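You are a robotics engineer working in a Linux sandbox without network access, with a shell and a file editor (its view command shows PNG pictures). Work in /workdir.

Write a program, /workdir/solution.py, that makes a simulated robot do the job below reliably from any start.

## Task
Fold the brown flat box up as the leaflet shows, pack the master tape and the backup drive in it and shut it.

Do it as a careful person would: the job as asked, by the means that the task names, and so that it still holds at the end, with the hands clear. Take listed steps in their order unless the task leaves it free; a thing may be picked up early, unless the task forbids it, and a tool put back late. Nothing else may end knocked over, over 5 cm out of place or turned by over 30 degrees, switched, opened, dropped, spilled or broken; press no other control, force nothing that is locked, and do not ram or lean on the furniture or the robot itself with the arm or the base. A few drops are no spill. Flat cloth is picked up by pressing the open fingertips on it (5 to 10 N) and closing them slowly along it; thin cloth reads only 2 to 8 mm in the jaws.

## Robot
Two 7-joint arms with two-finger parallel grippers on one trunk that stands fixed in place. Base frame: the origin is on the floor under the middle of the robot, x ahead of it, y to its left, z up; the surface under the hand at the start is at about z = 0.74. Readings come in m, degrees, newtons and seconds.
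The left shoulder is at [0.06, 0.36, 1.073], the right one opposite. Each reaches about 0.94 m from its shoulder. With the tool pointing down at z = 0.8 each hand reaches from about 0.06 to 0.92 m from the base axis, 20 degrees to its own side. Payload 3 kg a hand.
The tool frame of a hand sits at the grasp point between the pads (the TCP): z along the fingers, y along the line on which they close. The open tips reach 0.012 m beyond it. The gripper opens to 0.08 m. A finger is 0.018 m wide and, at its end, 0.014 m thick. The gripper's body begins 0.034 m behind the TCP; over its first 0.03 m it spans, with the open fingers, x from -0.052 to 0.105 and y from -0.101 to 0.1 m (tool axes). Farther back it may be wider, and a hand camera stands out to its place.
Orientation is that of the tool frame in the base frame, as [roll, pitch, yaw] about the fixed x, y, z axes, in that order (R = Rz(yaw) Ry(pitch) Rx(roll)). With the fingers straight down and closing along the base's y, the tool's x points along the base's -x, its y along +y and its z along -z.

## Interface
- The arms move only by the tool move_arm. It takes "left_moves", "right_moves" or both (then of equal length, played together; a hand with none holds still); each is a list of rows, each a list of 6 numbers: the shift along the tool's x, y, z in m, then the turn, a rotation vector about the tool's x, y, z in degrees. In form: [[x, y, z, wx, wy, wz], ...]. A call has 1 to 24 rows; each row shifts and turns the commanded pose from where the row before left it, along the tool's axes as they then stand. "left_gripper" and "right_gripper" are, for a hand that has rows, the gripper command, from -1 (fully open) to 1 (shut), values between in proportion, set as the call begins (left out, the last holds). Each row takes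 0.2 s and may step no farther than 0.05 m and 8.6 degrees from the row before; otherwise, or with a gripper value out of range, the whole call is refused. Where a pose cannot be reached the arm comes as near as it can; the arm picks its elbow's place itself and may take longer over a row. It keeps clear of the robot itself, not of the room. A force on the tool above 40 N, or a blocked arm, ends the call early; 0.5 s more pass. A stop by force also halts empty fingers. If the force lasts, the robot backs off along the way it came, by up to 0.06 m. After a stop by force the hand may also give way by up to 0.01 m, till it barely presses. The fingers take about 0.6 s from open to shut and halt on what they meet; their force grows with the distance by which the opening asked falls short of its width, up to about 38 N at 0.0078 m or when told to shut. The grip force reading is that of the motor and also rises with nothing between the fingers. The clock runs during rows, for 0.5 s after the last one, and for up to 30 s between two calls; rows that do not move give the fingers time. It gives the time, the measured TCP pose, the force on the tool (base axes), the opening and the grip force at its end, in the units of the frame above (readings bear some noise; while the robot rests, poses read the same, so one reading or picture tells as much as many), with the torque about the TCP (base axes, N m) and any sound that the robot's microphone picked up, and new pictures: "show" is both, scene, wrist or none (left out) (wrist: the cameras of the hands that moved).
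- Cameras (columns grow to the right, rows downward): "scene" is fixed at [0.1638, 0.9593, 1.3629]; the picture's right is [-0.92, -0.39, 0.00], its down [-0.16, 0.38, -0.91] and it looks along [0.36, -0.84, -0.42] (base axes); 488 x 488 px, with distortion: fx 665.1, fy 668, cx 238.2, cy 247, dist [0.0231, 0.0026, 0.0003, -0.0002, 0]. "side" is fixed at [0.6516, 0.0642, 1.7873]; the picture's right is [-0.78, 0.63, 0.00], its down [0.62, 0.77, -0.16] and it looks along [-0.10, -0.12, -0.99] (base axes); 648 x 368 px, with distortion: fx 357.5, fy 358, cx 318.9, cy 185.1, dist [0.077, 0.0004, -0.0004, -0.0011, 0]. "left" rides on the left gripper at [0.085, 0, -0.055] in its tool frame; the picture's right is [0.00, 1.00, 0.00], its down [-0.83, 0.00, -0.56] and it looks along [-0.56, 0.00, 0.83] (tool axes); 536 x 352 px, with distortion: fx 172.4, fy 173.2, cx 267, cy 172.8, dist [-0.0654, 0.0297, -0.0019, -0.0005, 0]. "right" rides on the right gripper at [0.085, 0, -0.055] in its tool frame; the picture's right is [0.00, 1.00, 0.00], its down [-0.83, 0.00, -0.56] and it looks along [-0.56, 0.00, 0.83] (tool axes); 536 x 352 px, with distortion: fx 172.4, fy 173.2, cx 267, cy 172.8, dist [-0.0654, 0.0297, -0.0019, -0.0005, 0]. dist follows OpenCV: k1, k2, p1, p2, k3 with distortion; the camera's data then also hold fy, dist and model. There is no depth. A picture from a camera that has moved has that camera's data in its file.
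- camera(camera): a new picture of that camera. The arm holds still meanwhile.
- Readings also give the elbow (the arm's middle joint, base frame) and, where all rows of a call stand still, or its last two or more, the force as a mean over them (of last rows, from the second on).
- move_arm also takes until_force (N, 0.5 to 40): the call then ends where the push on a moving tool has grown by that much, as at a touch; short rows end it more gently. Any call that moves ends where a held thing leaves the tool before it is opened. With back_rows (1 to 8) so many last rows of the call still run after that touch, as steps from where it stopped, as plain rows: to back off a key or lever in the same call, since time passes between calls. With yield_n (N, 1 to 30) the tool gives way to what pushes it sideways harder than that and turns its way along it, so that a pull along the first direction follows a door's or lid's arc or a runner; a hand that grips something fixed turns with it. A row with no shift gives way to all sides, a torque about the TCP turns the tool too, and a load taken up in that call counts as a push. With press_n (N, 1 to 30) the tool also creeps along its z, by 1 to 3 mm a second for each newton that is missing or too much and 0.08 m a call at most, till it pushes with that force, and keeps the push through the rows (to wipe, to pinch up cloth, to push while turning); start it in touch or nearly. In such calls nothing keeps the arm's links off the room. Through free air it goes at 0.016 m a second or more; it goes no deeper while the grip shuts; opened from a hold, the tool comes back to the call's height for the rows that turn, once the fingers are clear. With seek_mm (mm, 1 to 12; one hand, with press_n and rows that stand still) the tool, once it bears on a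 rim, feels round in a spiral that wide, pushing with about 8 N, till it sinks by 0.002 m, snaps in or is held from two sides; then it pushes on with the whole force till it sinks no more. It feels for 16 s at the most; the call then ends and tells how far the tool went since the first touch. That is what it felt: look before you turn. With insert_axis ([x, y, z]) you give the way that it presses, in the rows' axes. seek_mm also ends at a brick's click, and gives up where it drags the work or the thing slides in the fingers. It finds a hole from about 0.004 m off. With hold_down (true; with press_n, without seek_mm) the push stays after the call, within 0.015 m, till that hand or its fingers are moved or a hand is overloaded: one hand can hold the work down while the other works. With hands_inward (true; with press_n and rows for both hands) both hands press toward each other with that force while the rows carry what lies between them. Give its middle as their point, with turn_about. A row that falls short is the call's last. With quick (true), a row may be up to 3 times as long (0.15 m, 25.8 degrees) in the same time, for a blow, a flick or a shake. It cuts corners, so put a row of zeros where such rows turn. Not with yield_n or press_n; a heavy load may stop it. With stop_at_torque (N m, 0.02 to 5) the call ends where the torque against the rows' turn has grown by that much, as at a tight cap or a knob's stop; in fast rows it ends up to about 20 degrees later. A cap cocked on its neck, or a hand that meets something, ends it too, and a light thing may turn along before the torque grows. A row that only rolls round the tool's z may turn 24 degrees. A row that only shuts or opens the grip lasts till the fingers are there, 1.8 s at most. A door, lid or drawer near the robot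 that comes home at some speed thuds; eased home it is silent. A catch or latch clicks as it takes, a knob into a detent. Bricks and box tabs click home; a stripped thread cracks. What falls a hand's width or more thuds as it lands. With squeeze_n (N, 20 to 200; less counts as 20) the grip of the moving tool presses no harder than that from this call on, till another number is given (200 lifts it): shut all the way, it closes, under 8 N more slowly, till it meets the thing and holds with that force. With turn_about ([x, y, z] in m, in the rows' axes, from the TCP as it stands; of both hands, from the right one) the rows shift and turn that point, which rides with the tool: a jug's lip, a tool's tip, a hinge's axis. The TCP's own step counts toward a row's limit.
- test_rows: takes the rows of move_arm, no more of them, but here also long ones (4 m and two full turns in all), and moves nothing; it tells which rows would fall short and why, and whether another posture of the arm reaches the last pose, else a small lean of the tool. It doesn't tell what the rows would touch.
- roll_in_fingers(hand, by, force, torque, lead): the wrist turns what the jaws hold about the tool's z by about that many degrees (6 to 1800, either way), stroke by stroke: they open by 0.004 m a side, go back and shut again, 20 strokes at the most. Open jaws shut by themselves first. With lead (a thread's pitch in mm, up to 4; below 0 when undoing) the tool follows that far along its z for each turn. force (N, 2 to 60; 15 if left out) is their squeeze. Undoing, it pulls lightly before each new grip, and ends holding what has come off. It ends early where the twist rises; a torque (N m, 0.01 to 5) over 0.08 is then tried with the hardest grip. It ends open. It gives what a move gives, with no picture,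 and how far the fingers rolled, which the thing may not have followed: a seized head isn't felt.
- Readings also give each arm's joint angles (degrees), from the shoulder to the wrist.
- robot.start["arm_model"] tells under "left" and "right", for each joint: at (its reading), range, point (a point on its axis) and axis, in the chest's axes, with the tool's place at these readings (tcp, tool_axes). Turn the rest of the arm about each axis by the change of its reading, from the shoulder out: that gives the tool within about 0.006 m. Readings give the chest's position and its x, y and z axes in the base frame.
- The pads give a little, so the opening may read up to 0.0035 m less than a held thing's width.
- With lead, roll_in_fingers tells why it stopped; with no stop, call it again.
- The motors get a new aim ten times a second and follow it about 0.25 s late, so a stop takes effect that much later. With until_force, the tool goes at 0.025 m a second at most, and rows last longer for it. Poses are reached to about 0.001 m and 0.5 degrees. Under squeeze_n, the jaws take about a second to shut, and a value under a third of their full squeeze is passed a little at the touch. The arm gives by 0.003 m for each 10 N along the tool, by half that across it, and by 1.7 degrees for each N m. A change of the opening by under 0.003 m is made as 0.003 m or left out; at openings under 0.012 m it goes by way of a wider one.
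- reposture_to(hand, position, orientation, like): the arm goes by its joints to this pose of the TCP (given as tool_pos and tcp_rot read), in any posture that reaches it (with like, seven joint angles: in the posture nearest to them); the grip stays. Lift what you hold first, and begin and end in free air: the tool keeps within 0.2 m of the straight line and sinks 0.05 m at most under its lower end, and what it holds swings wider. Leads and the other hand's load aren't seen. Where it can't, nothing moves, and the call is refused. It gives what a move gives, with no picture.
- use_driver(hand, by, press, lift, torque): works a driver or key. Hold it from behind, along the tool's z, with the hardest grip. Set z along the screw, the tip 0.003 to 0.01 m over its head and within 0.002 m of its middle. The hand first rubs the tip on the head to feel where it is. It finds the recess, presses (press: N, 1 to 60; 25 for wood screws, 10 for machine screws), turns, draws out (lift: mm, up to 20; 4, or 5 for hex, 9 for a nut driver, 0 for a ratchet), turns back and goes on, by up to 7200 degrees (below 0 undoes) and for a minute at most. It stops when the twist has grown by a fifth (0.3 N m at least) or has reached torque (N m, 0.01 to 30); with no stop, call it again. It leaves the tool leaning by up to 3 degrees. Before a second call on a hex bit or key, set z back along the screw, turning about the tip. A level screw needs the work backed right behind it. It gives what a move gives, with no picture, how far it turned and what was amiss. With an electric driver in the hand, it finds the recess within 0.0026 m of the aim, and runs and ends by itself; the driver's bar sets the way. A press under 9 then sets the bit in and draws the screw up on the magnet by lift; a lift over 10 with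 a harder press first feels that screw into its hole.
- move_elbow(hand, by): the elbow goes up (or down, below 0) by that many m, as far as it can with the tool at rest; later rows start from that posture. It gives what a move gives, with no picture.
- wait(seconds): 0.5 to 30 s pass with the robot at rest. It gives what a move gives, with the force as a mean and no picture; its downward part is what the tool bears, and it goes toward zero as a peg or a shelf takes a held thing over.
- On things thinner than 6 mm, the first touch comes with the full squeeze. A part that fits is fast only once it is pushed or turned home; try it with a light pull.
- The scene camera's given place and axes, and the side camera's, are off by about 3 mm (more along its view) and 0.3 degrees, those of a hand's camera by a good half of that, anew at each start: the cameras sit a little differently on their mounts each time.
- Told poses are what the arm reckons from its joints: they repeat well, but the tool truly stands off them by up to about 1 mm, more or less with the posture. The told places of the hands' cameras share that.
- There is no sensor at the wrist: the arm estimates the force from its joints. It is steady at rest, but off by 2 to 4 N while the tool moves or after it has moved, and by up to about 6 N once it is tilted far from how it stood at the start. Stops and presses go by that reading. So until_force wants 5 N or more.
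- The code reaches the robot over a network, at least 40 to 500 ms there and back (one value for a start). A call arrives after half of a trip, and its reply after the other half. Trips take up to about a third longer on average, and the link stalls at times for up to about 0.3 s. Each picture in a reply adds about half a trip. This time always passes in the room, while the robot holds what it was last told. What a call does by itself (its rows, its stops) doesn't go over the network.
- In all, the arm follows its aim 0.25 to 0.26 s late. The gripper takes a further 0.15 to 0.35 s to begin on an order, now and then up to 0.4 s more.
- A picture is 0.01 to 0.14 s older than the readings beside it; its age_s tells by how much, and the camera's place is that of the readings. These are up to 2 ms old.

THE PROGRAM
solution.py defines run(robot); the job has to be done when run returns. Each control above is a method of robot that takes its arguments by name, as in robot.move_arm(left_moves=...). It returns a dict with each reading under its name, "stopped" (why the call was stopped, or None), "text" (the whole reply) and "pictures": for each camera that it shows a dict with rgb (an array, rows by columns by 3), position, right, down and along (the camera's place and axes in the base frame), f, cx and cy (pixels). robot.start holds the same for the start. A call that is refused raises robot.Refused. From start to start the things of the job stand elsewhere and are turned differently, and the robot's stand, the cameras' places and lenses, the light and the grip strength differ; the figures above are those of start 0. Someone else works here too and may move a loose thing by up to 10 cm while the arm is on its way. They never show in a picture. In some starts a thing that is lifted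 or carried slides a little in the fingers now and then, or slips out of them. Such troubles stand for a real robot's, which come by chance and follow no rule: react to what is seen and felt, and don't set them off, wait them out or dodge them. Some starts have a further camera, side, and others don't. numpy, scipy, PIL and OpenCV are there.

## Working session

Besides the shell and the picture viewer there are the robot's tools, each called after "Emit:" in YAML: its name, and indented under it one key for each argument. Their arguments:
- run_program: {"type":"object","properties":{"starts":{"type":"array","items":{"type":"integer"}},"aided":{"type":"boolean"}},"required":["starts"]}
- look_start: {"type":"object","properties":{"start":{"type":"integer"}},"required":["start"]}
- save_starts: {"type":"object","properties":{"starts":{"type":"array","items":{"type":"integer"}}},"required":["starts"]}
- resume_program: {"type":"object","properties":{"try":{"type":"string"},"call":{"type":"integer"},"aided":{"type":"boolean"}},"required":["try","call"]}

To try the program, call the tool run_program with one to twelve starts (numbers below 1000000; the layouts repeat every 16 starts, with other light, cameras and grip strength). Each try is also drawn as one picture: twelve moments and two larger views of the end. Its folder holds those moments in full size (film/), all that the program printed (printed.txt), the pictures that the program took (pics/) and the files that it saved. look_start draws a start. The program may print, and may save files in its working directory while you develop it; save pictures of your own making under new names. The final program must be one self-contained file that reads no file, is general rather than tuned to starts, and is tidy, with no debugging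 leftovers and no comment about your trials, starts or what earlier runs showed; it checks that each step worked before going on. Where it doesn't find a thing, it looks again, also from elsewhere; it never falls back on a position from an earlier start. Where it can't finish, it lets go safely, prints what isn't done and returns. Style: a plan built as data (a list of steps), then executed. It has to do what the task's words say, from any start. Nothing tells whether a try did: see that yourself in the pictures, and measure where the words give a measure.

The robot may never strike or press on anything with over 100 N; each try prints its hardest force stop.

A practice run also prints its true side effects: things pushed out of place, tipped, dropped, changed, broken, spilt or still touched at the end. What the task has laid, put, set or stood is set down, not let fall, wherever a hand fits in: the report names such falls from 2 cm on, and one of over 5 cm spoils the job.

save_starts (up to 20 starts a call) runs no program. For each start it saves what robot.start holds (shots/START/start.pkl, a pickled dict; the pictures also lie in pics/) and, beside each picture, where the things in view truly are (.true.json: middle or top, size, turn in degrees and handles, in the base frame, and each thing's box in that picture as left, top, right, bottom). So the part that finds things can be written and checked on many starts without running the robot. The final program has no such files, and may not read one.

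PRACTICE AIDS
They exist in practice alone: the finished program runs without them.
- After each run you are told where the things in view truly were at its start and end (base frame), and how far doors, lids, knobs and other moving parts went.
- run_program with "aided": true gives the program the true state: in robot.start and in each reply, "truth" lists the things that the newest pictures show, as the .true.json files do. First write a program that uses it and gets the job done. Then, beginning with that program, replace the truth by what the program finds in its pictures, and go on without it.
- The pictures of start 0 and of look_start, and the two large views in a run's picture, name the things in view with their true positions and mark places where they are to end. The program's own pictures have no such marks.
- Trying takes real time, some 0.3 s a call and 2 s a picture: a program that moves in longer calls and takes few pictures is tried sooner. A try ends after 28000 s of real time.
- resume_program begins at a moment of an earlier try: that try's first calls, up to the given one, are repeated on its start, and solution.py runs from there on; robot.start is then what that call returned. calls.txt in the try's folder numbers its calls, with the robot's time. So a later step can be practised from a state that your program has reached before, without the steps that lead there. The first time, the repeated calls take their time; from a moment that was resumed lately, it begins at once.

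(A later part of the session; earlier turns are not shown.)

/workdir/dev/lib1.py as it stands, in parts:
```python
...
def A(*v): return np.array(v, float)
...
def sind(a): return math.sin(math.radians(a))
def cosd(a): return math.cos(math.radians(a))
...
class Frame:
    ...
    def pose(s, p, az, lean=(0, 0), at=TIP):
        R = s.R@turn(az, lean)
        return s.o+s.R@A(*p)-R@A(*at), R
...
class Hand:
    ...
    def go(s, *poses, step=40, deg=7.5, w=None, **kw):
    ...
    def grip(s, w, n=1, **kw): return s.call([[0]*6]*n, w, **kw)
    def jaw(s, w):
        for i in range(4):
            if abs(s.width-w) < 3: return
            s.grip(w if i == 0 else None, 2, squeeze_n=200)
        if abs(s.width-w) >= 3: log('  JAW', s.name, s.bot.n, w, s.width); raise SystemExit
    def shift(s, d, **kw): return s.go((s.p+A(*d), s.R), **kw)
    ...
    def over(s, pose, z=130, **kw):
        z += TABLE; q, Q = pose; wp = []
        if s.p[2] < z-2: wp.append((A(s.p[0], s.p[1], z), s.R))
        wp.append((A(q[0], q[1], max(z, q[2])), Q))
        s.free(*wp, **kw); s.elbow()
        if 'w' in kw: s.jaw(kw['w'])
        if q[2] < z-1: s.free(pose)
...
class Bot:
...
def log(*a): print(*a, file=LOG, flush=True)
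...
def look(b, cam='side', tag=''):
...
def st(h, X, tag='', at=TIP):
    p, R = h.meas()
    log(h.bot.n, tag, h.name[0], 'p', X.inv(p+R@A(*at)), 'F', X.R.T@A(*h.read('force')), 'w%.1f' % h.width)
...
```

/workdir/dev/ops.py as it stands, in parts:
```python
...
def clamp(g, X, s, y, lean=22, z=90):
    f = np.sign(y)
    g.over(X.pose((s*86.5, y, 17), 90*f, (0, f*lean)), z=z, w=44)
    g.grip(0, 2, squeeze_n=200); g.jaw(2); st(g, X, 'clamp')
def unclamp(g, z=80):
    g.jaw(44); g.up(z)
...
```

```bash
cd /workdir/dev; ls -la . tmp; cat mk.sh lg.sh; cat lib1.py
```

```text
.:
total 72
drwxr-xr-x 2 agent agent  4096 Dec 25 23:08 .
drwxr-xr-x 9 agent agent  4096 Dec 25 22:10 ..
-rw-r--r-- 1 agent agent   818 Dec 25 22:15 chain.py
-rw-r--r-- 1 agent agent  1029 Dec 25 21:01 e1.py
-rw-r--r-- 1 agent agent  1326 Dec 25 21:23 e2.py
-rw-r--r-- 1 agent agent   536 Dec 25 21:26 e3.py
-rw-r--r-- 1 agent agent   339 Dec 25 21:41 e4.py
-rw-r--r-- 1 agent agent  3345 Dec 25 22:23 kin.py
-rwxr-xr-x 1 agent agent    79 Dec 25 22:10 lg.sh
-rw-r--r-- 1 agent agent  3730 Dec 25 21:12 lib0.py
-rw-r--r-- 1 agent agent 10124 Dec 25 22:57 lib1.py
-rwxr-xr-x 1 agent agent   114 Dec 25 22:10 mk.sh
-rw-r--r-- 1 agent agent  5753 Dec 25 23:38 ops.py
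-rw-r--r-- 1 agent agent  3365 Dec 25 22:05 s1.py
-rw-r--r-- 1 agent agent   359 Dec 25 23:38 t.py
#!/bin/bash
cd /workdir/dev; cat lib1.py ops.py ${1:-t.py} > ../solution.py; python3 -m py_compile ../solution.py
#!/bin/bash
cat $(ls -d /workdir/runs/* | tail -1)/log.txt | cut -c1-${1:-170}
import numpy as np, cv2, math, pickle
from scipy.spatial.transform import Rotation as Rot
np.set_printoptions(precision=1, suppress=True, linewidth=200)
TABLE = 740.0
TIP = (0, 0, 12)
def A(*v): return np.array(v, float)
def Rz(a): return Rot.from_euler('z', a, degrees=True).as_matrix()
def sind(a): return math.sin(math.radians(a))
def cosd(a): return math.cos(math.radians(a))
def wrap(a): return (a+180) % 360-180
def turn(az, lean=(0, 0)):
    """tool axes: camera towards azimuth az, the wrist leaning by lean = (deg towards +x, deg towards +y)"""
    return Rot.from_rotvec([-lean[1], lean[0], 0], degrees=True).as_matrix()@Rz(az)@np.diag([1., -1, -1])
def unturn(R, mid):
    up = -R[:, 2]; h = math.hypot(up[0], up[1])
    lean = up[:2]/h*math.degrees(math.atan2(h, up[2])) if h > 1e-9 else np.zeros(2)
    x = Rot.from_rotvec([lean[1], -lean[0], 0], degrees=True).apply(R[:, 0])
    return mid+wrap(math.degrees(math.atan2(x[1], x[0]))-mid), lean
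class Frame:
    def __init__(s, x, y, yaw): s.o = A(x, y, TABLE); s.yaw = yaw; s.R = Rz(yaw)
    def pose(s, p, az, lean=(0, 0), at=TIP):
        R = s.R@turn(az, lean)
        return s.o+s.R@A(*p)-R@A(*at), R
    def inv(s, p): return s.R.T@(A(*p)-s.o)
WORLD = Frame(0, 0, 0)
from scipy.optimize import least_squares
class Arm:
    def __init__(s,start,name):
        m=start['arm_model'][name]; C=A(*start['chest axes']).T; c=A(*start['chest position'])
        s.at=A(*m['at']); s.lo,s.hi=A(*m['range']).T; s.lo[1]=0
        s.pt=(A(*m['point'])@C.T+c)*1000; s.ax=A(*m['axis'])@C.T; s.ax/=np.linalg.norm(s.ax,axis=1)[:,None]
        s.tcp=(C@A(*m['tcp'])+c)*1000; s.R0=C@A(*m['tool_axes']).T; s.side=1 if name=='left' else -1
    def fk(s,q):
        R=np.eye(3); t=np.zeros(3); P=[];Ax=[]
        for Q,p,a in zip(Rot.from_rotvec(s.ax*(q-s.at)[:,None],degrees=True).as_matrix(),s.pt,s.ax):
            P.append(R@p+t); Ax.append(R@a); t=t+R@(p-Q@p); R=R@Q
        return R@s.tcp+t,R@s.R0,P,Ax
    def swivel(s,P):
        u=P[5]-P[0]; u/=np.linalg.norm(u); n=np.cross((0,0,1),u); n/=np.linalg.norm(n); e=P[3]-P[0]
        return s.side*math.degrees(math.atan2(e@n,e@np.cross(u,n)))
    def ik(s,pose,sw):
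        def f(q):
            p,R,P,_=s.fk(q); return np.r_[p-pose[0],Rot.from_matrix(R.T@pose[1]).as_rotvec(degrees=True)*3,(s.swivel(P)-sw)*.1]
        az=unturn(pose[1],180-s.side*90)[0]
        q0=np.clip(A(20,20,20,120,0,50,np.clip(s.side*(az-180)+40,-150,110)),s.lo+9,s.hi-9)
        r=least_squares(f,q0,bounds=(s.lo+8,s.hi-8)); return r.x,np.linalg.norm(r.fun[:6])
class Hand:
    def __init__(s, bot, name, mid): s.bot = bot; s.name = name; s.mid = mid; s.sync(); s.arm = Arm(START, name)
    def read(s, k): return s.bot.last[s.name+'_'+k]
    def meas(s): return A(*s.read('tool_pos'))*1000, Rot.from_euler('xyz', s.read('tcp_rot'), degrees=True).as_matrix()
    @property
    def width(s): return s.read('grip_width')*1000
    def sync(s): s.p, s.R = s.meas()
    def rows(s, poses, step, deg):
        p, R = s.p, s.R; out = []
        for q, Q in poses:
            a0, l0 = unturn(R, s.mid); a1, l1 = unturn(Q, s.mid); p0 = p
            n = max(1, math.ceil(max(np.linalg.norm(q-p)/step, math.hypot(a1-a0, np.linalg.norm(l1-l0))/deg)-1e-6))
            for i in range(1, n+1):
                u = i/n; p1 = p0+(q-p0)*u; R1 = turn(a0+(a1-a0)*u, l0+(l1-l0)*u)
                out.append([float(v) for v in np.r_[R.T@(p1-p)/1000, Rot.from_matrix(R.T@R1).as_rotvec(degrees=True)]]); p, R = p1, R1
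        return out
    def call(s, rows, w=None, **kw):
        kw[s.name+'_moves'] = rows
        if w is not None: kw[s.name+'_gripper'] = float(1-w/40)
        s.bot.last = s.bot.r.move_arm(**kw); s.bot.n += 1
        if s.bot.last['stopped'] and 'until_force' not in kw: log('  STOP', s.name, s.bot.n, s.bot.last['stopped'][:150])
        for l in s.bot.last['text'].split('\n'):
            if 'sound' in l or 'heard' in l or 'click' in l: log('  SND', s.bot.n, l[:100])
        return s.bot.last['stopped']
    def go(s, *poses, step=40, deg=7.5, w=None, **kw):
        rows = s.rows(poses, step, deg)
        for i in range(0, len(rows), 24):
            if s.call(rows[i:i+24], w, **kw): s.sync(); return False
        s.p, s.R = poses[-1]
        e = np.linalg.norm(s.meas()[0]-s.p)
        if e > 18:
            log('  SHORT', s.name, s.bot.n, round(e), [l[:300] for l in s.bot.last['text'].split('\n') if not l.startswith(('left', 'right', 'time', 'chest'))])
            s.sync(); log(s.bot.r.test_rows(**{s.name+'_moves': s.rows(poses[-1:], 400, 90)})['text'][:400]); s.bot.n += 1; joints(s.bot); raise SystemExit
        return True
    def free(s, *poses, **kw):
        ok = s.go(*poses, **kw); p, R = s.meas()
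        if not ok: raise SystemExit
        e = np.linalg.norm(p-s.p); er = np.degrees(Rot.from_matrix(R.T@s.R).magnitude())
        if e > 1.5 or er > 1:
            s.sync(); ok = s.go(poses[-1]); p, R = s.meas(); e2 = np.linalg.norm(p-poses[-1][0])
            if e2 > 1.5: log('  OFF', s.name, s.bot.n, round(e, 1), round(er, 1), round(e2, 1)); s.sync()
        return ok
    def grip(s, w, n=1, **kw): return s.call([[0]*6]*n, w, **kw)
    def jaw(s, w):
        for i in range(4):
            if abs(s.width-w) < 3: return
            s.grip(w if i == 0 else None, 2, squeeze_n=200)
        if abs(s.width-w) >= 3: log('  JAW', s.name, s.bot.n, w, s.width); raise SystemExit
    def shift(s, d, **kw): return s.go((s.p+A(*d), s.R), **kw)
    def axis(s): return [float(v) for v in s.R.T@A(0, 0, -1)]
    def press(s, n, rows=5, w=None, **kw):
        r = s.call([[0]*6]*rows, w, press_n=n, insert_axis=s.axis(), **kw); s.sync(); return r
    def up(s, z, **kw): return s.free((A(s.p[0], s.p[1], TABLE+z), s.R), **kw)
    def over(s, pose, z=130, **kw):
        z += TABLE; q, Q = pose; wp = []
        if s.p[2] < z-2: wp.append((A(s.p[0], s.p[1], z), s.R))
        wp.append((A(q[0], q[1], max(z, q[2])), Q))
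        s.free(*wp, **kw); s.elbow()
        if 'w' in kw: s.jaw(kw['w'])
        if q[2] < z-1: s.free(pose)
    def swivel(s): return s.arm.swivel(s.arm.fk(A(*s.read('joint angles')))[2])
    def elbow(s):
        sw = s.swivel()
        if 33 < sw < 65: return
        q, e = s.arm.ik((s.p, s.R), 48)
        s.bot.last = s.bot.r.reposture_to(hand=s.name, position=list(s.p/1000), orientation=list(Rot.from_matrix(s.R).as_euler('xyz', degrees=True)), like=list(q)); s.bot.n += 1
        log('  ELB', s.name, s.bot.n, round(sw), '->', round(s.swivel()), round(e, 1), s.meas()[0]-s.p)
class Bot:
    def __init__(s, robot):
        global START; START = robot.start if 'arm_model' in robot.start else AM
        s.r = robot; s.last = robot.start; s.n = 0
        s.L = Hand(s, 'left', 90); s.R = Hand(s, 'right', 270)
    def cam(s, c):
        r = s.r.camera(camera=c); s.n += 1; s.truth = r.get('truth', []); return r['pictures'][c]
LOG = open('log.txt', 'w')
def log(*a): print(*a, file=LOG, flush=True)
SHORT = {'right side':'RS','left side':'LS','right back ear':'RBE','left back ear':'LBE','right front ear':'RFE','left front ear':'LFE','back wall':'BW','lid':'LID','lid flap':'LF','right lid wing':'RW','left lid wing':'LW','front wall':'FW','wall top':'WT','inner wall':'IW'}
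def look(b, cam='side', tag=''):
    b.cam(cam); o = []; X = None
    for t in b.truth:
        n = t['name']
        if n == 'brown flat box':
            X = Frame(t['centre'][0]*1000, t['centre'][1]*1000, t['yaw']); o.append('box %d %d y%g t%g' % (*X.o[:2], X.yaw, t['tilt']))
        elif n[15:] in SHORT and abs(t['now']) > .5: o.append('%s=%.0f' % (SHORT[n[15:]], t['now']))
    ax = [t['pivot'] for t in b.truth if 'pivot' in t]
    log('LOOK', b.n, tag, *o)
    return X
def st(h, X, tag='', at=TIP):
    p, R = h.meas()
    log(h.bot.n, tag, h.name[0], 'p', X.inv(p+R@A(*at)), 'F', X.R.T@A(*h.read('force')), 'w%.1f' % h.width)
def park(h):
    s = 1 if h.name == 'left' else -1
    h.over(WORLD.pose((400, s*270-60, 230), 180), z=150)
def bear(h, n):
    for i in range(6):
        f = h.read('force')[2]
        if abs(n-f) < 2.5: return True
        if not h.shift((0, 0, -max(-6, min(6, (n-f)/3.3))), step=2): return False
def land(h, X, p, az, lean=(0, 0), w=0, n=20, at=TIP, z=130):
    p = A(*p)
    h.over(X.pose(p+(0, 0, 10), az, lean, at), z=z, w=w)
    h.go(X.pose(p+(0, 0, -6), az, lean, at), step=3, until_force=6)
    bear(h, n); st(h, X, 'land', at)

def joints(b): log('  J', *[A(*h.read('joint angles')).round().astype(int) for h in (b.L, b.R)], round(b.L.swivel()), round(b.R.swivel()))
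AM = {'arm_model': {'left': {'at': [2.87, 1.82, 3.45, 122.62, -0.1, 55.55, 6.44], 'range': [[-164.0, 164.0], [-99.0, 99.0], [-164.0, 164.0], [6.0, 174.0], [-164.0, 164.0], [-33.0, 179.0], [-209.0, 119.0]], 'point': [[0.06, 0.36, 0.0], [0.06, 0.36, 0.0], [0.07, 0.3595, 0.3158], [0.152, 0.3504, 0.3132], [0.5131, 0.3102, 0.1642], [0.5131, 0.3102, 0.1642], [0.6006, 0.3004, 0.0572]], 'axis': [[0.0, 0.0, -1.0], [0.05, 0.9987, 0.0], [-0.0316, 0.0016, -0.9995], [0.11, 0.9939, -0.0019], [-0.8197, 0.0918, 0.5654], [0.111, 0.9938, -0.0004], [-0.0003, 0.0004, 1.0]], 'slides': [False, False, False, False, False, False, False], 'tcp': [0.6006, 0.3003, -0.0428], 'tool_axes': [[-1.0, -0.0012, -0.0003], [-0.0012, 1.0, -0.0004], [0.0003, -0.0004, -1.0]]}, 'right': {'at': [11.46, 4.91, 5.26, 112.58, -0.47, 62.53, 16.85], 'range': [[-164.0, 164.0], [-99.0, 99.0], [-164.0, 164.0], [6.0, 174.0], [-164.0, 164.0], [-33.0, 179.0], [-209.0, 119.0]], 'point': [[0.06, -0.36, 0.0], [0.06, -0.36, 0.0], [0.0865, -0.3546, 0.3148], [0.1653, -0.331, 0.3078], [0.5278, -0.2214, 0.2039], [0.5278, -0.2214, 0.2039], [0.612, -0.1957, 0.0969]], 'axis': [[0.0, 0.0, 1.0], [-0.1986, 0.9801, 0.0], [0.084, 0.017, 0.9963], [-0.2873, 0.9578, 0.0078], [0.8488, 0.2583, -0.4613], [-0.2909, 0.9568, 0.0006], [-0.0002, 0.0006, -1.0]], 'slides': [False, False, False, False, False, False, False], 'tcp': [0.612, -0.1957, -0.0031], 'tool_axes': [[-1.0, -0.0011, 0.0002], [-0.0011, 1.0, 0.0006], [-0.0002, 0.0006, -1.0]]}}, 'chest axes': [[1.0, 0.0004, 0.0], [-0.0004, 1.0, 0.0], [0.0, 0.0, 1.0]], 'chest position': [-0.0001, 0.0, 1.0728]}ls: cannot access 'tmp': No such file or directory
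```

```bash
cd /workdir/dev; cat ops.py; cat t.py
```

```text
def vec(az): return A(cosd(az), sind(az), 0)
def ang(b, k):
    for t in b.truth:
        if SHORT.get(t['name'][15:]) == k: return t['now']
def pry(b, h, X, edge, out, az, N=21, l0=2.4, last=((0, 8, 3), (0, 6, 3))):
    d = vec(out)
    p = A(*edge, 1.5)-d*36
    h.over(X.pose(p+(0, 0, 10), az, d[:2]*l0), z=110, w=80)
    h.go(X.pose(p-(0, 0, 8), az, d[:2]*l0), step=3, until_force=5)
    s = -np.sign(h.R[:, 1]@X.R@d)      # tool y of the inner finger
    def rep(t): h.sync(); st(h, X, t+' %.1f g%.0f' % (np.linalg.norm(unturn(X.R.T@h.R, 0)[1]), h.read('grip_force')))
    h.call([[0, s*.002, 0, 0, 0, 0]]*2, 75, squeeze_n=20)
    h.call([[0, 0, 0, s*1.7, 0, 0]]+[[0]*6]*5, press_n=N, insert_axis=h.axis())
    for k, a, n in ((2, 8, 4), (0, 8, 3))+last:
        stop = h.call([[0, 0, 0, s*.1, 0, 0]]*k+[[0, 0, 0, s*a/n, 0, 0]]*n, 0, turn_about=[0, s*(h.width/2000+.004), .012], squeeze_n=20, press_n=N, insert_axis=h.axis())
        rep('roll')
        if stop or h.read('grip_force') < 3: break
    j = -s*h.R[:, 1]; w = h.width
    h.shift(j*4+A(0, 0, 9), w=min(80, w+8), step=5)
    h.go((h.p+X.R@d*12+A(0, 0, 10), h.R), (h.p+X.R@d*16+A(0, 0, 80), h.R), step=15)
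def pry_until(b, h, k, edge, out, az, **kw):
    for i in range(4):
        X = look(b, h.name, k); a = ang(b, k)
        if a > 16: return X
        pry(b, h, X, edge, out, az, **kw)
def hold(g, X, x, y, lean=12, w=80, z=110):
    s = 1 if g.name == 'right' else -1
    land(g, X, (s*x, y, 3), 90-s*90, (s*lean, 0), w=w, n=23, at=(9, 0, 12), z=z)
C = (-9, 0, 12)
def holdat(g, X, xy, az, lean=12, z=110):
    land(g, X, (*xy, 3), az, vec(az)[:2]*lean, w=80, n=23, at=(9, 0, 12), z=z)
def servo(h, pose, cap=33, n=4):
    for i in range(n):
        e = pose[0]-h.meas()[0]; room = (cap-np.linalg.norm(h.read('force')))/3
        if np.linalg.norm(e) < .7 or room < .5: break
        if not h.shift(e*min(1.3, room/np.linalg.norm(e)), step=2): break
def overfold(b, h, X, hinge, out, az, L=43, lean=15, end=160):
    d = vec(out); sy = -np.sign(turn(az)[:, 1]@d); at = (0, sy*14.5, 12)
    def P(r, z): return X.pose(A(*hinge, z)+d*r, az, d[:2]*lean, at)
    def arc(t):
        rho = np.interp(t, (100, 125), (L-9, L-7))
        return P(rho*cosd(t)+1.5*sind(t), 1.5+rho*sind(t)-1.5*cosd(t))
    z0 = 2+29*sind(lean)
    h.over(P(L+5, z0), w=0, z=60)
    h.go(P(L-3, z0), P(.73*L, .68*L-8), *[arc(t) for t in range(50, 140, 15)], step=7)
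    h.go(arc(140), arc(150), arc(end), step=3); st(h, X, 'push', at); look(b, h.name)
    servo(h, arc(end)); st(h, X, 'servo', at); look(b, h.name)
    h.go(*[arc(t) for t in (150, 135, 120, 105, 90, 75)], P(18, L+14), step=8)
def ear(b, h, X, s, f, end=168):
    rho = 36 if f < 0 else 32
    def B(e, back=0, z=24):
        d = 1.5+14.5*abs(cosd(e))+9*abs(sind(e))+back
        return X.pose((s*(86.5-rho*sind(e)+d*cosd(e)), f*(73+rho*cosd(e)+d*sind(e)), z), 90*f, (0, f*10))
    h.over(B(-50, 10), w=0, z=75)
    if not h.go(*[B(e) for e in (-50, -25, 0, 22, 45, 68, 90, 112, 135, end)], step=8): raise SystemExit
    st(h, X, 'ear'); look(b, h.name)
    h.go(B(135), B(112), B(90), B(75), B(75, z=75), step=12)
def clamp(g, X, s, y, lean=22, z=90):
    f = np.sign(y)
    g.over(X.pose((s*86.5, y, 17), 90*f, (0, f*lean)), z=z, w=44)
    g.grip(0, 2, squeeze_n=200); g.jaw(2); st(g, X, 'clamp')
def unclamp(g, z=80):
    g.jaw(44); g.up(z)
def chain(b, h, X, x=45):
    def B(y, z, lean, w, back=0): return X.pose((x, y, z), 0, (0, -lean), (0, -(w/2+back), 12))
    h.over(B(-174, 12, 21, 0, 14.5), w=0, z=110)
    h.go(B(-152, 12, 21, 0, 14.5), B(-142, 29, 24, 0, 14.5), B(-128, 48, 28, 0, 14.5), B(-108, 63, 33, 0, 14.5), step=7); st(h, X, 'rise'); look(b, h.name)
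    h.go(B(-86, 70, 35, 0, 14.5), B(-66, 70, 35, 0, 10), step=7); st(h, X, 'rise'); look(b, h.name)
    h.go(B(-66, 67, 35, 42), step=7, w=42); st(h, X, 'open'); look(b, h.name)
    for a in ((-52, 62, 35, 42), (-46, 53, 33, 42), (-45, 42, 20, 38), (-50, 30, 8, 31), (-58, 21, 0, 22), (-67, 15, 0, 13)):
        ok = h.go(B(*a), step=4, deg=4, w=a[3]); st(h, X, 'curl'); look(b, h.name)
        if not ok or h.read('force')[2] > 22: return
    h.go(X.pose((x, -73, 14), 0), step=3, w=0, squeeze_n=30); h.grip(None); st(h, X, 'pinch'); look(b, h.name)
    h.grip(30); h.up(90); look(b, h.name)
def aside(h, X, y=0, z=130):
    s = 1 if h.name == 'right' else -1
    h.over(X.pose((s*170, y, z), 90-s*90), z=z)
def lock(b, h, X, x=45):
    def B(y, z, lean, w): return X.pose((x, y, z), 0, (0, -lean), (0, w/2, 12))
    def F(t, lean, w, r=36): return B(-76.5-r*cosd(t)-1.5*sind(t), 1.5+r*sind(t)-1.5*cosd(t), lean, w)
    h.over(B(-142, 12, 30, 62), w=62, z=110)
    h.go(B(-120, 12, 30, 62), F(27, 30, 62), F(40, 33, 62), F(55, 36, 62), F(70, 38, 62), F(86, 40, 62), step=7); st(h, X, 'rise'); look(b, h.name)
    w = 62
    for lean, r, w1 in ((40, 36, 40), (18, 32, 33), (4, 27, 26), (0, 22, 18), (0, 17, 12)):
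        ok = h.go(F(87, lean, w1, r), step=4, deg=4); h.grip(w1, 2); st(h, X, 'curl'); look(b, h.name)
        if not ok or h.read('force')[2] > 25: return
    h.go(X.pose((x, -73, 18), 0), step=3, w=0, squeeze_n=30); h.grip(None, 4); st(h, X, 'pinch'); look(b, h.name)
    h.jaw(20); look(b, h.name); h.up(90); look(b, h.name)
def lift(b, h, X, x=-20):
    def G(a, lean):
        p = A(0, 76.5, 1.5)+43*A(0, cosd(a*.6), sind(a*.6))+143*A(0, cosd(a), sind(a))+16*A(0, -sind(a), cosd(a))
        return X.pose((x, *p[1:]), 180, (0, -lean))
    h.over(G(0, 0), w=40, z=80); h.grip(0, 3, squeeze_n=20); h.jaw(2)
    h.go(*[G(a, a*.8) for a in (10, 20, 30, 40, 50, 58)], step=15); st(h, X, 'lift'); look(b, 'side')
    h.go(*[G(a, a*.8) for a in (45, 30, 18)], step=15); st(h, X, 'lower'); look(b, 'side')
    h.jaw(40); h.shift(h.R[:, 2]*-35); look(b, 'side')
def run(robot):
    b = Bot(robot); L, R = b.L, b.R
    X = look(b, 'left')
    overfold(b, L, X, (-48, 262.5), 90, 180, L=34, end=168, lean=6); X = look(b, 'left'); R.over(X.pose((45, -60, 110), 0)); X = look(b, 'left'); log('== LF', b.n)
    R.over(X.pose((45, -73, 20), 0), w=40); R.grip(0, 3, squeeze_n=200); R.jaw(9); st(R, X, 'clamp')
    lift(b, L, X)
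```

```bash
cd /workdir; ls; ls tmp runs | head -100; ls runs/046* ; cat tmp/cat.py; cat runs/046*/log.txt
```

```text
__pycache__
dev
pics
runs
shots
solution.py
start0
tmp
runs:
002_start10
003_start0
004_start0
005_start0
006_start0
007_start0
008_start0
009_start0
010_start0
011_start0
012_start0
013_start0
014_start0
015_start0
016_start7
017_start0
018_start0
019_start0
020_start0
021_start0
022_start0
023_start0
024_start0
025_start0
026_start0
027_start0
028_start0
029_start0
030_start0
031_start0
032_start0
033_start0
034_start0
035_start0
036_start0
037_start0
038_start0
039_start0
040_start0
041_start0
042_start0
043_start0
044_start0
045_start0
046_start0

tmp:
a.png
b.png
cat.py
hand.py
leaf.png
m_left.png
m_right.png
m_scene.png
m_side.png
maps.py
mont.py
top.py
top2.py
calls.txt
film
film.png
log.txt
pics
printed.txt
solution.py
import sys,cv2,numpy as np
n=int(sys.argv[1]); sc=float(sys.argv[2]); ims=[]
for f in sys.argv[3:]:
    im=cv2.imread(f)
    im=cv2.resize(im,None,fx=sc,fy=sc,interpolation=cv2.INTER_CUBIC); cv2.putText(im,f.split('/')[-1][:-4],(3,14),0,0.5,(0,255,255),1); ims.append(im)
H=max(i.shape[0] for i in ims);W=max(i.shape[1] for i in ims)
M=np.zeros((H*((len(ims)+n-1)//n),W*n,3),np.uint8)
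for k,im in enumerate(ims): M[k//n*H:k//n*H+im.shape[0],k%n*W:k%n*W+im.shape[1]]=im
cv2.imwrite('/workdir/tmp/a.png',M)
LOOK 1  box 410 -29 y-90 t0 LBE=79 RBE=84 LW=78 RW=78 LF=20 LS=91 RS=91 IW=91 WT=88 FW=89
5 push l p [-48.2 236.6  10.6] F [-1.5 -1.4  6.3] w0.0
LOOK 6  box 410 -29 y-90 t0 LF=162 LW=78 LBE=79 RBE=84 RW=78 LS=91 RS=91 IW=91 WT=88 FW=89
8 servo l p [-48.1 236.4   8.9] F [-0.5 -2.   4.1] w0.0
LOOK 9  box 410 -29 y-90 t0 LF=165 LW=78 LBE=79 RBE=84 RW=78 LS=91 RS=91 IW=91 WT=88 FW=89
LOOK 11  box 410 -29 y-90 t0 LF=91 LBE=79 RBE=84 LW=78 RW=78 LS=91 RS=91 IW=91 WT=88 FW=89
LOOK 15  box 410 -29 y-90 t0 LF=91 WT=88 IW=91 FW=89 LW=78 RS=91 RBE=84 RW=78 LS=91 LBE=79
== LF 15
18 clamp r p [ 45.2 -72.8  20. ] F [ 0.1 -1.9  0.5] w9.5
22 lift l p [-20.  174.1 154.9] F [ 0.   2.4 -0.7] w2.8
LOOK 23  box 411 -29 y-90 t2 LF=75 IW=94 FW=91 WT=87 RS=91 LID=45 LW=78 RW=78 RBE=84 LS=90 BW=15 LBE=80
24 lower l p [-20.  249.6  68.9] F [ 1.5 -0.7  1.2] w2.8
LOOK 25  box 411 -29 y-90 t0 LF=84 IW=94 FW=90 WT=86 LID=19 RS=91 LW=78 RW=78 RBE=84 LS=90 BW=1 LBE=80
LOOK 28  box 411 -29 y-90 t0 IW=94 FW=90 WT=86 LF=84 RS=91 LID=16 LW=78 RW=78 RBE=84 LS=90 LBE=80
```

View /workdir/tmp/leaf.png

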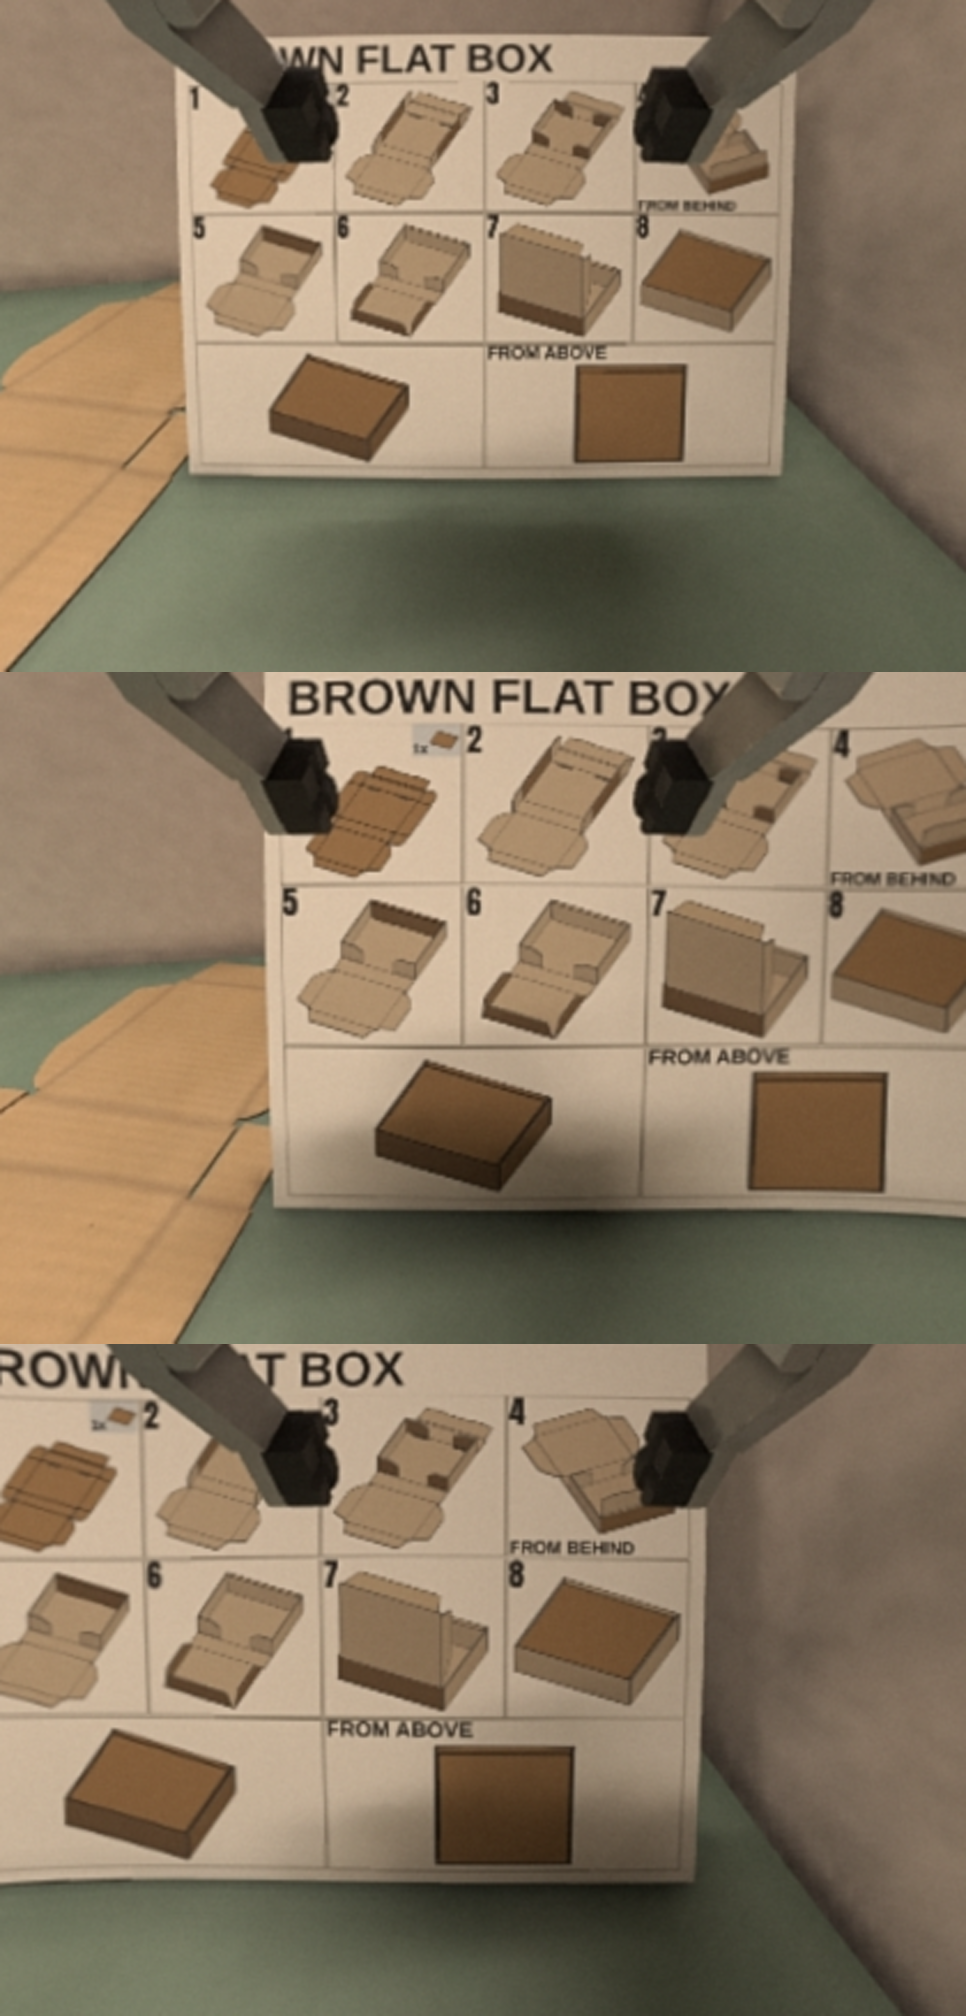

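```bash
cd /workdir; ls runs/046*/film runs/046*/pics; tail -5 runs/046*/calls.txt | cut -c1-250; cat runs/046*/printed.txt | head
```

```text
runs/046_start0/film:
00_556s.png
01_556s.png
02_556s.png
03_585s.png
04_585s.png
05_585s.png
06_585s.png
07_585s.png
08_585s.png
09_603s.png
10_603s.png
11_603s.png

runs/046_start0/pics:
474_left.json
474_left.png
479_left.json
479_left.png
482_left.json
482_left.png
484_left.json
484_left.png
489_left.json
489_left.png
497_side.json
497_side.png
499_side.json
499_side.png
502_side.json
502_side.png
437 600.7 s move_arm
438 600.8 s camera
439 602.2 s move_arm
440 603.0 s move_arm
441 603.0 s camera
```

View /workdir/runs/046_start0/film.png

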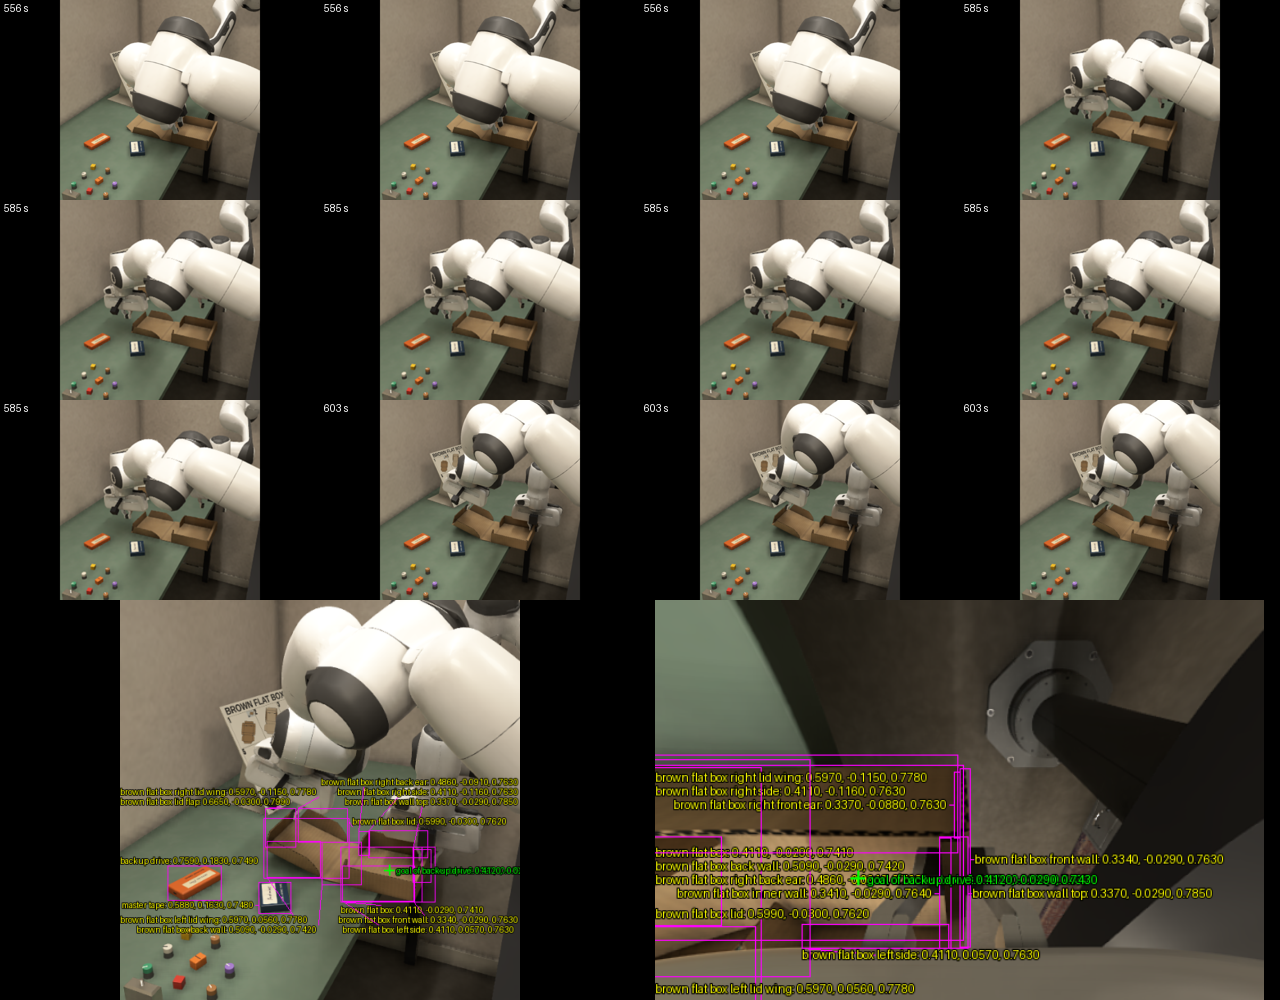

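```bash
cd /workdir/dev; cat >> ops.py <<'E'
def lidpt(bw, psi, r, h):
    return A(76.5, 1.5)+43*A(cosd(bw), sind(bw))+r*A(cosd(psi), sind(psi))+h*A(-sind(psi), cosd(psi))
def winglift(b, h, X, p0=0, top=100, r=75, x=-83):
    def G(a): return X.pose((x, *lidpt(max(0, a-15)*.38 if a > p0 else 0, a, r, 20)), 90, (0, -a*.55), at=(0, 0, 0))
    h.over(G(p0), w=36, z=110); h.grip(0, 3, squeeze_n=20); h.jaw(2)
    h.go(*[G(a) for a in range(p0+10, 60, 10)], G(60), step=15); st(h, X, 'lift'); look(b, 'side')
    h.go(*[G(a) for a in range(70, top+1, 10)], step=15); st(h, X, 'lift'); look(b, 'side')
    h.go(*[G(a) for a in range(top-10, 49, -10)], step=15); st(h, X, 'lower'); look(b, 'side')
    h.jaw(36); h.shift(h.R[:, 2]*-50); look(b, 'side')
def backwall(b, h, X, x=-30, y0=245):
    def P(y, z): return X.pose((x, y, z), 90, (0, 28), at=(-9, 0, 12))
    h.over(P(y0, 29), w=0, z=200)
    for y in (170, 125, 100, 85, 77):
        ok = h.go(P(y, 29), step=12 if y > 120 else 5); st(h, X, 'bw', C); look(b, 'side')
        if not ok: break
    h.go(P(140, 29), step=10); look(b, 'side')
E
cat > t.py <<'E'
def run(robot):
    b = Bot(robot); L, R = b.L, b.R
    X = look(b, 'side')
    unclamp(R); clamp(R, X, 1, -40)
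    winglift(b, L, X, 16, x=-85); log('== lifted', b.n)
    X = look(b, 'side'); backwall(b, L, X)
E
./mk.sh
```

```text
(no output)
```

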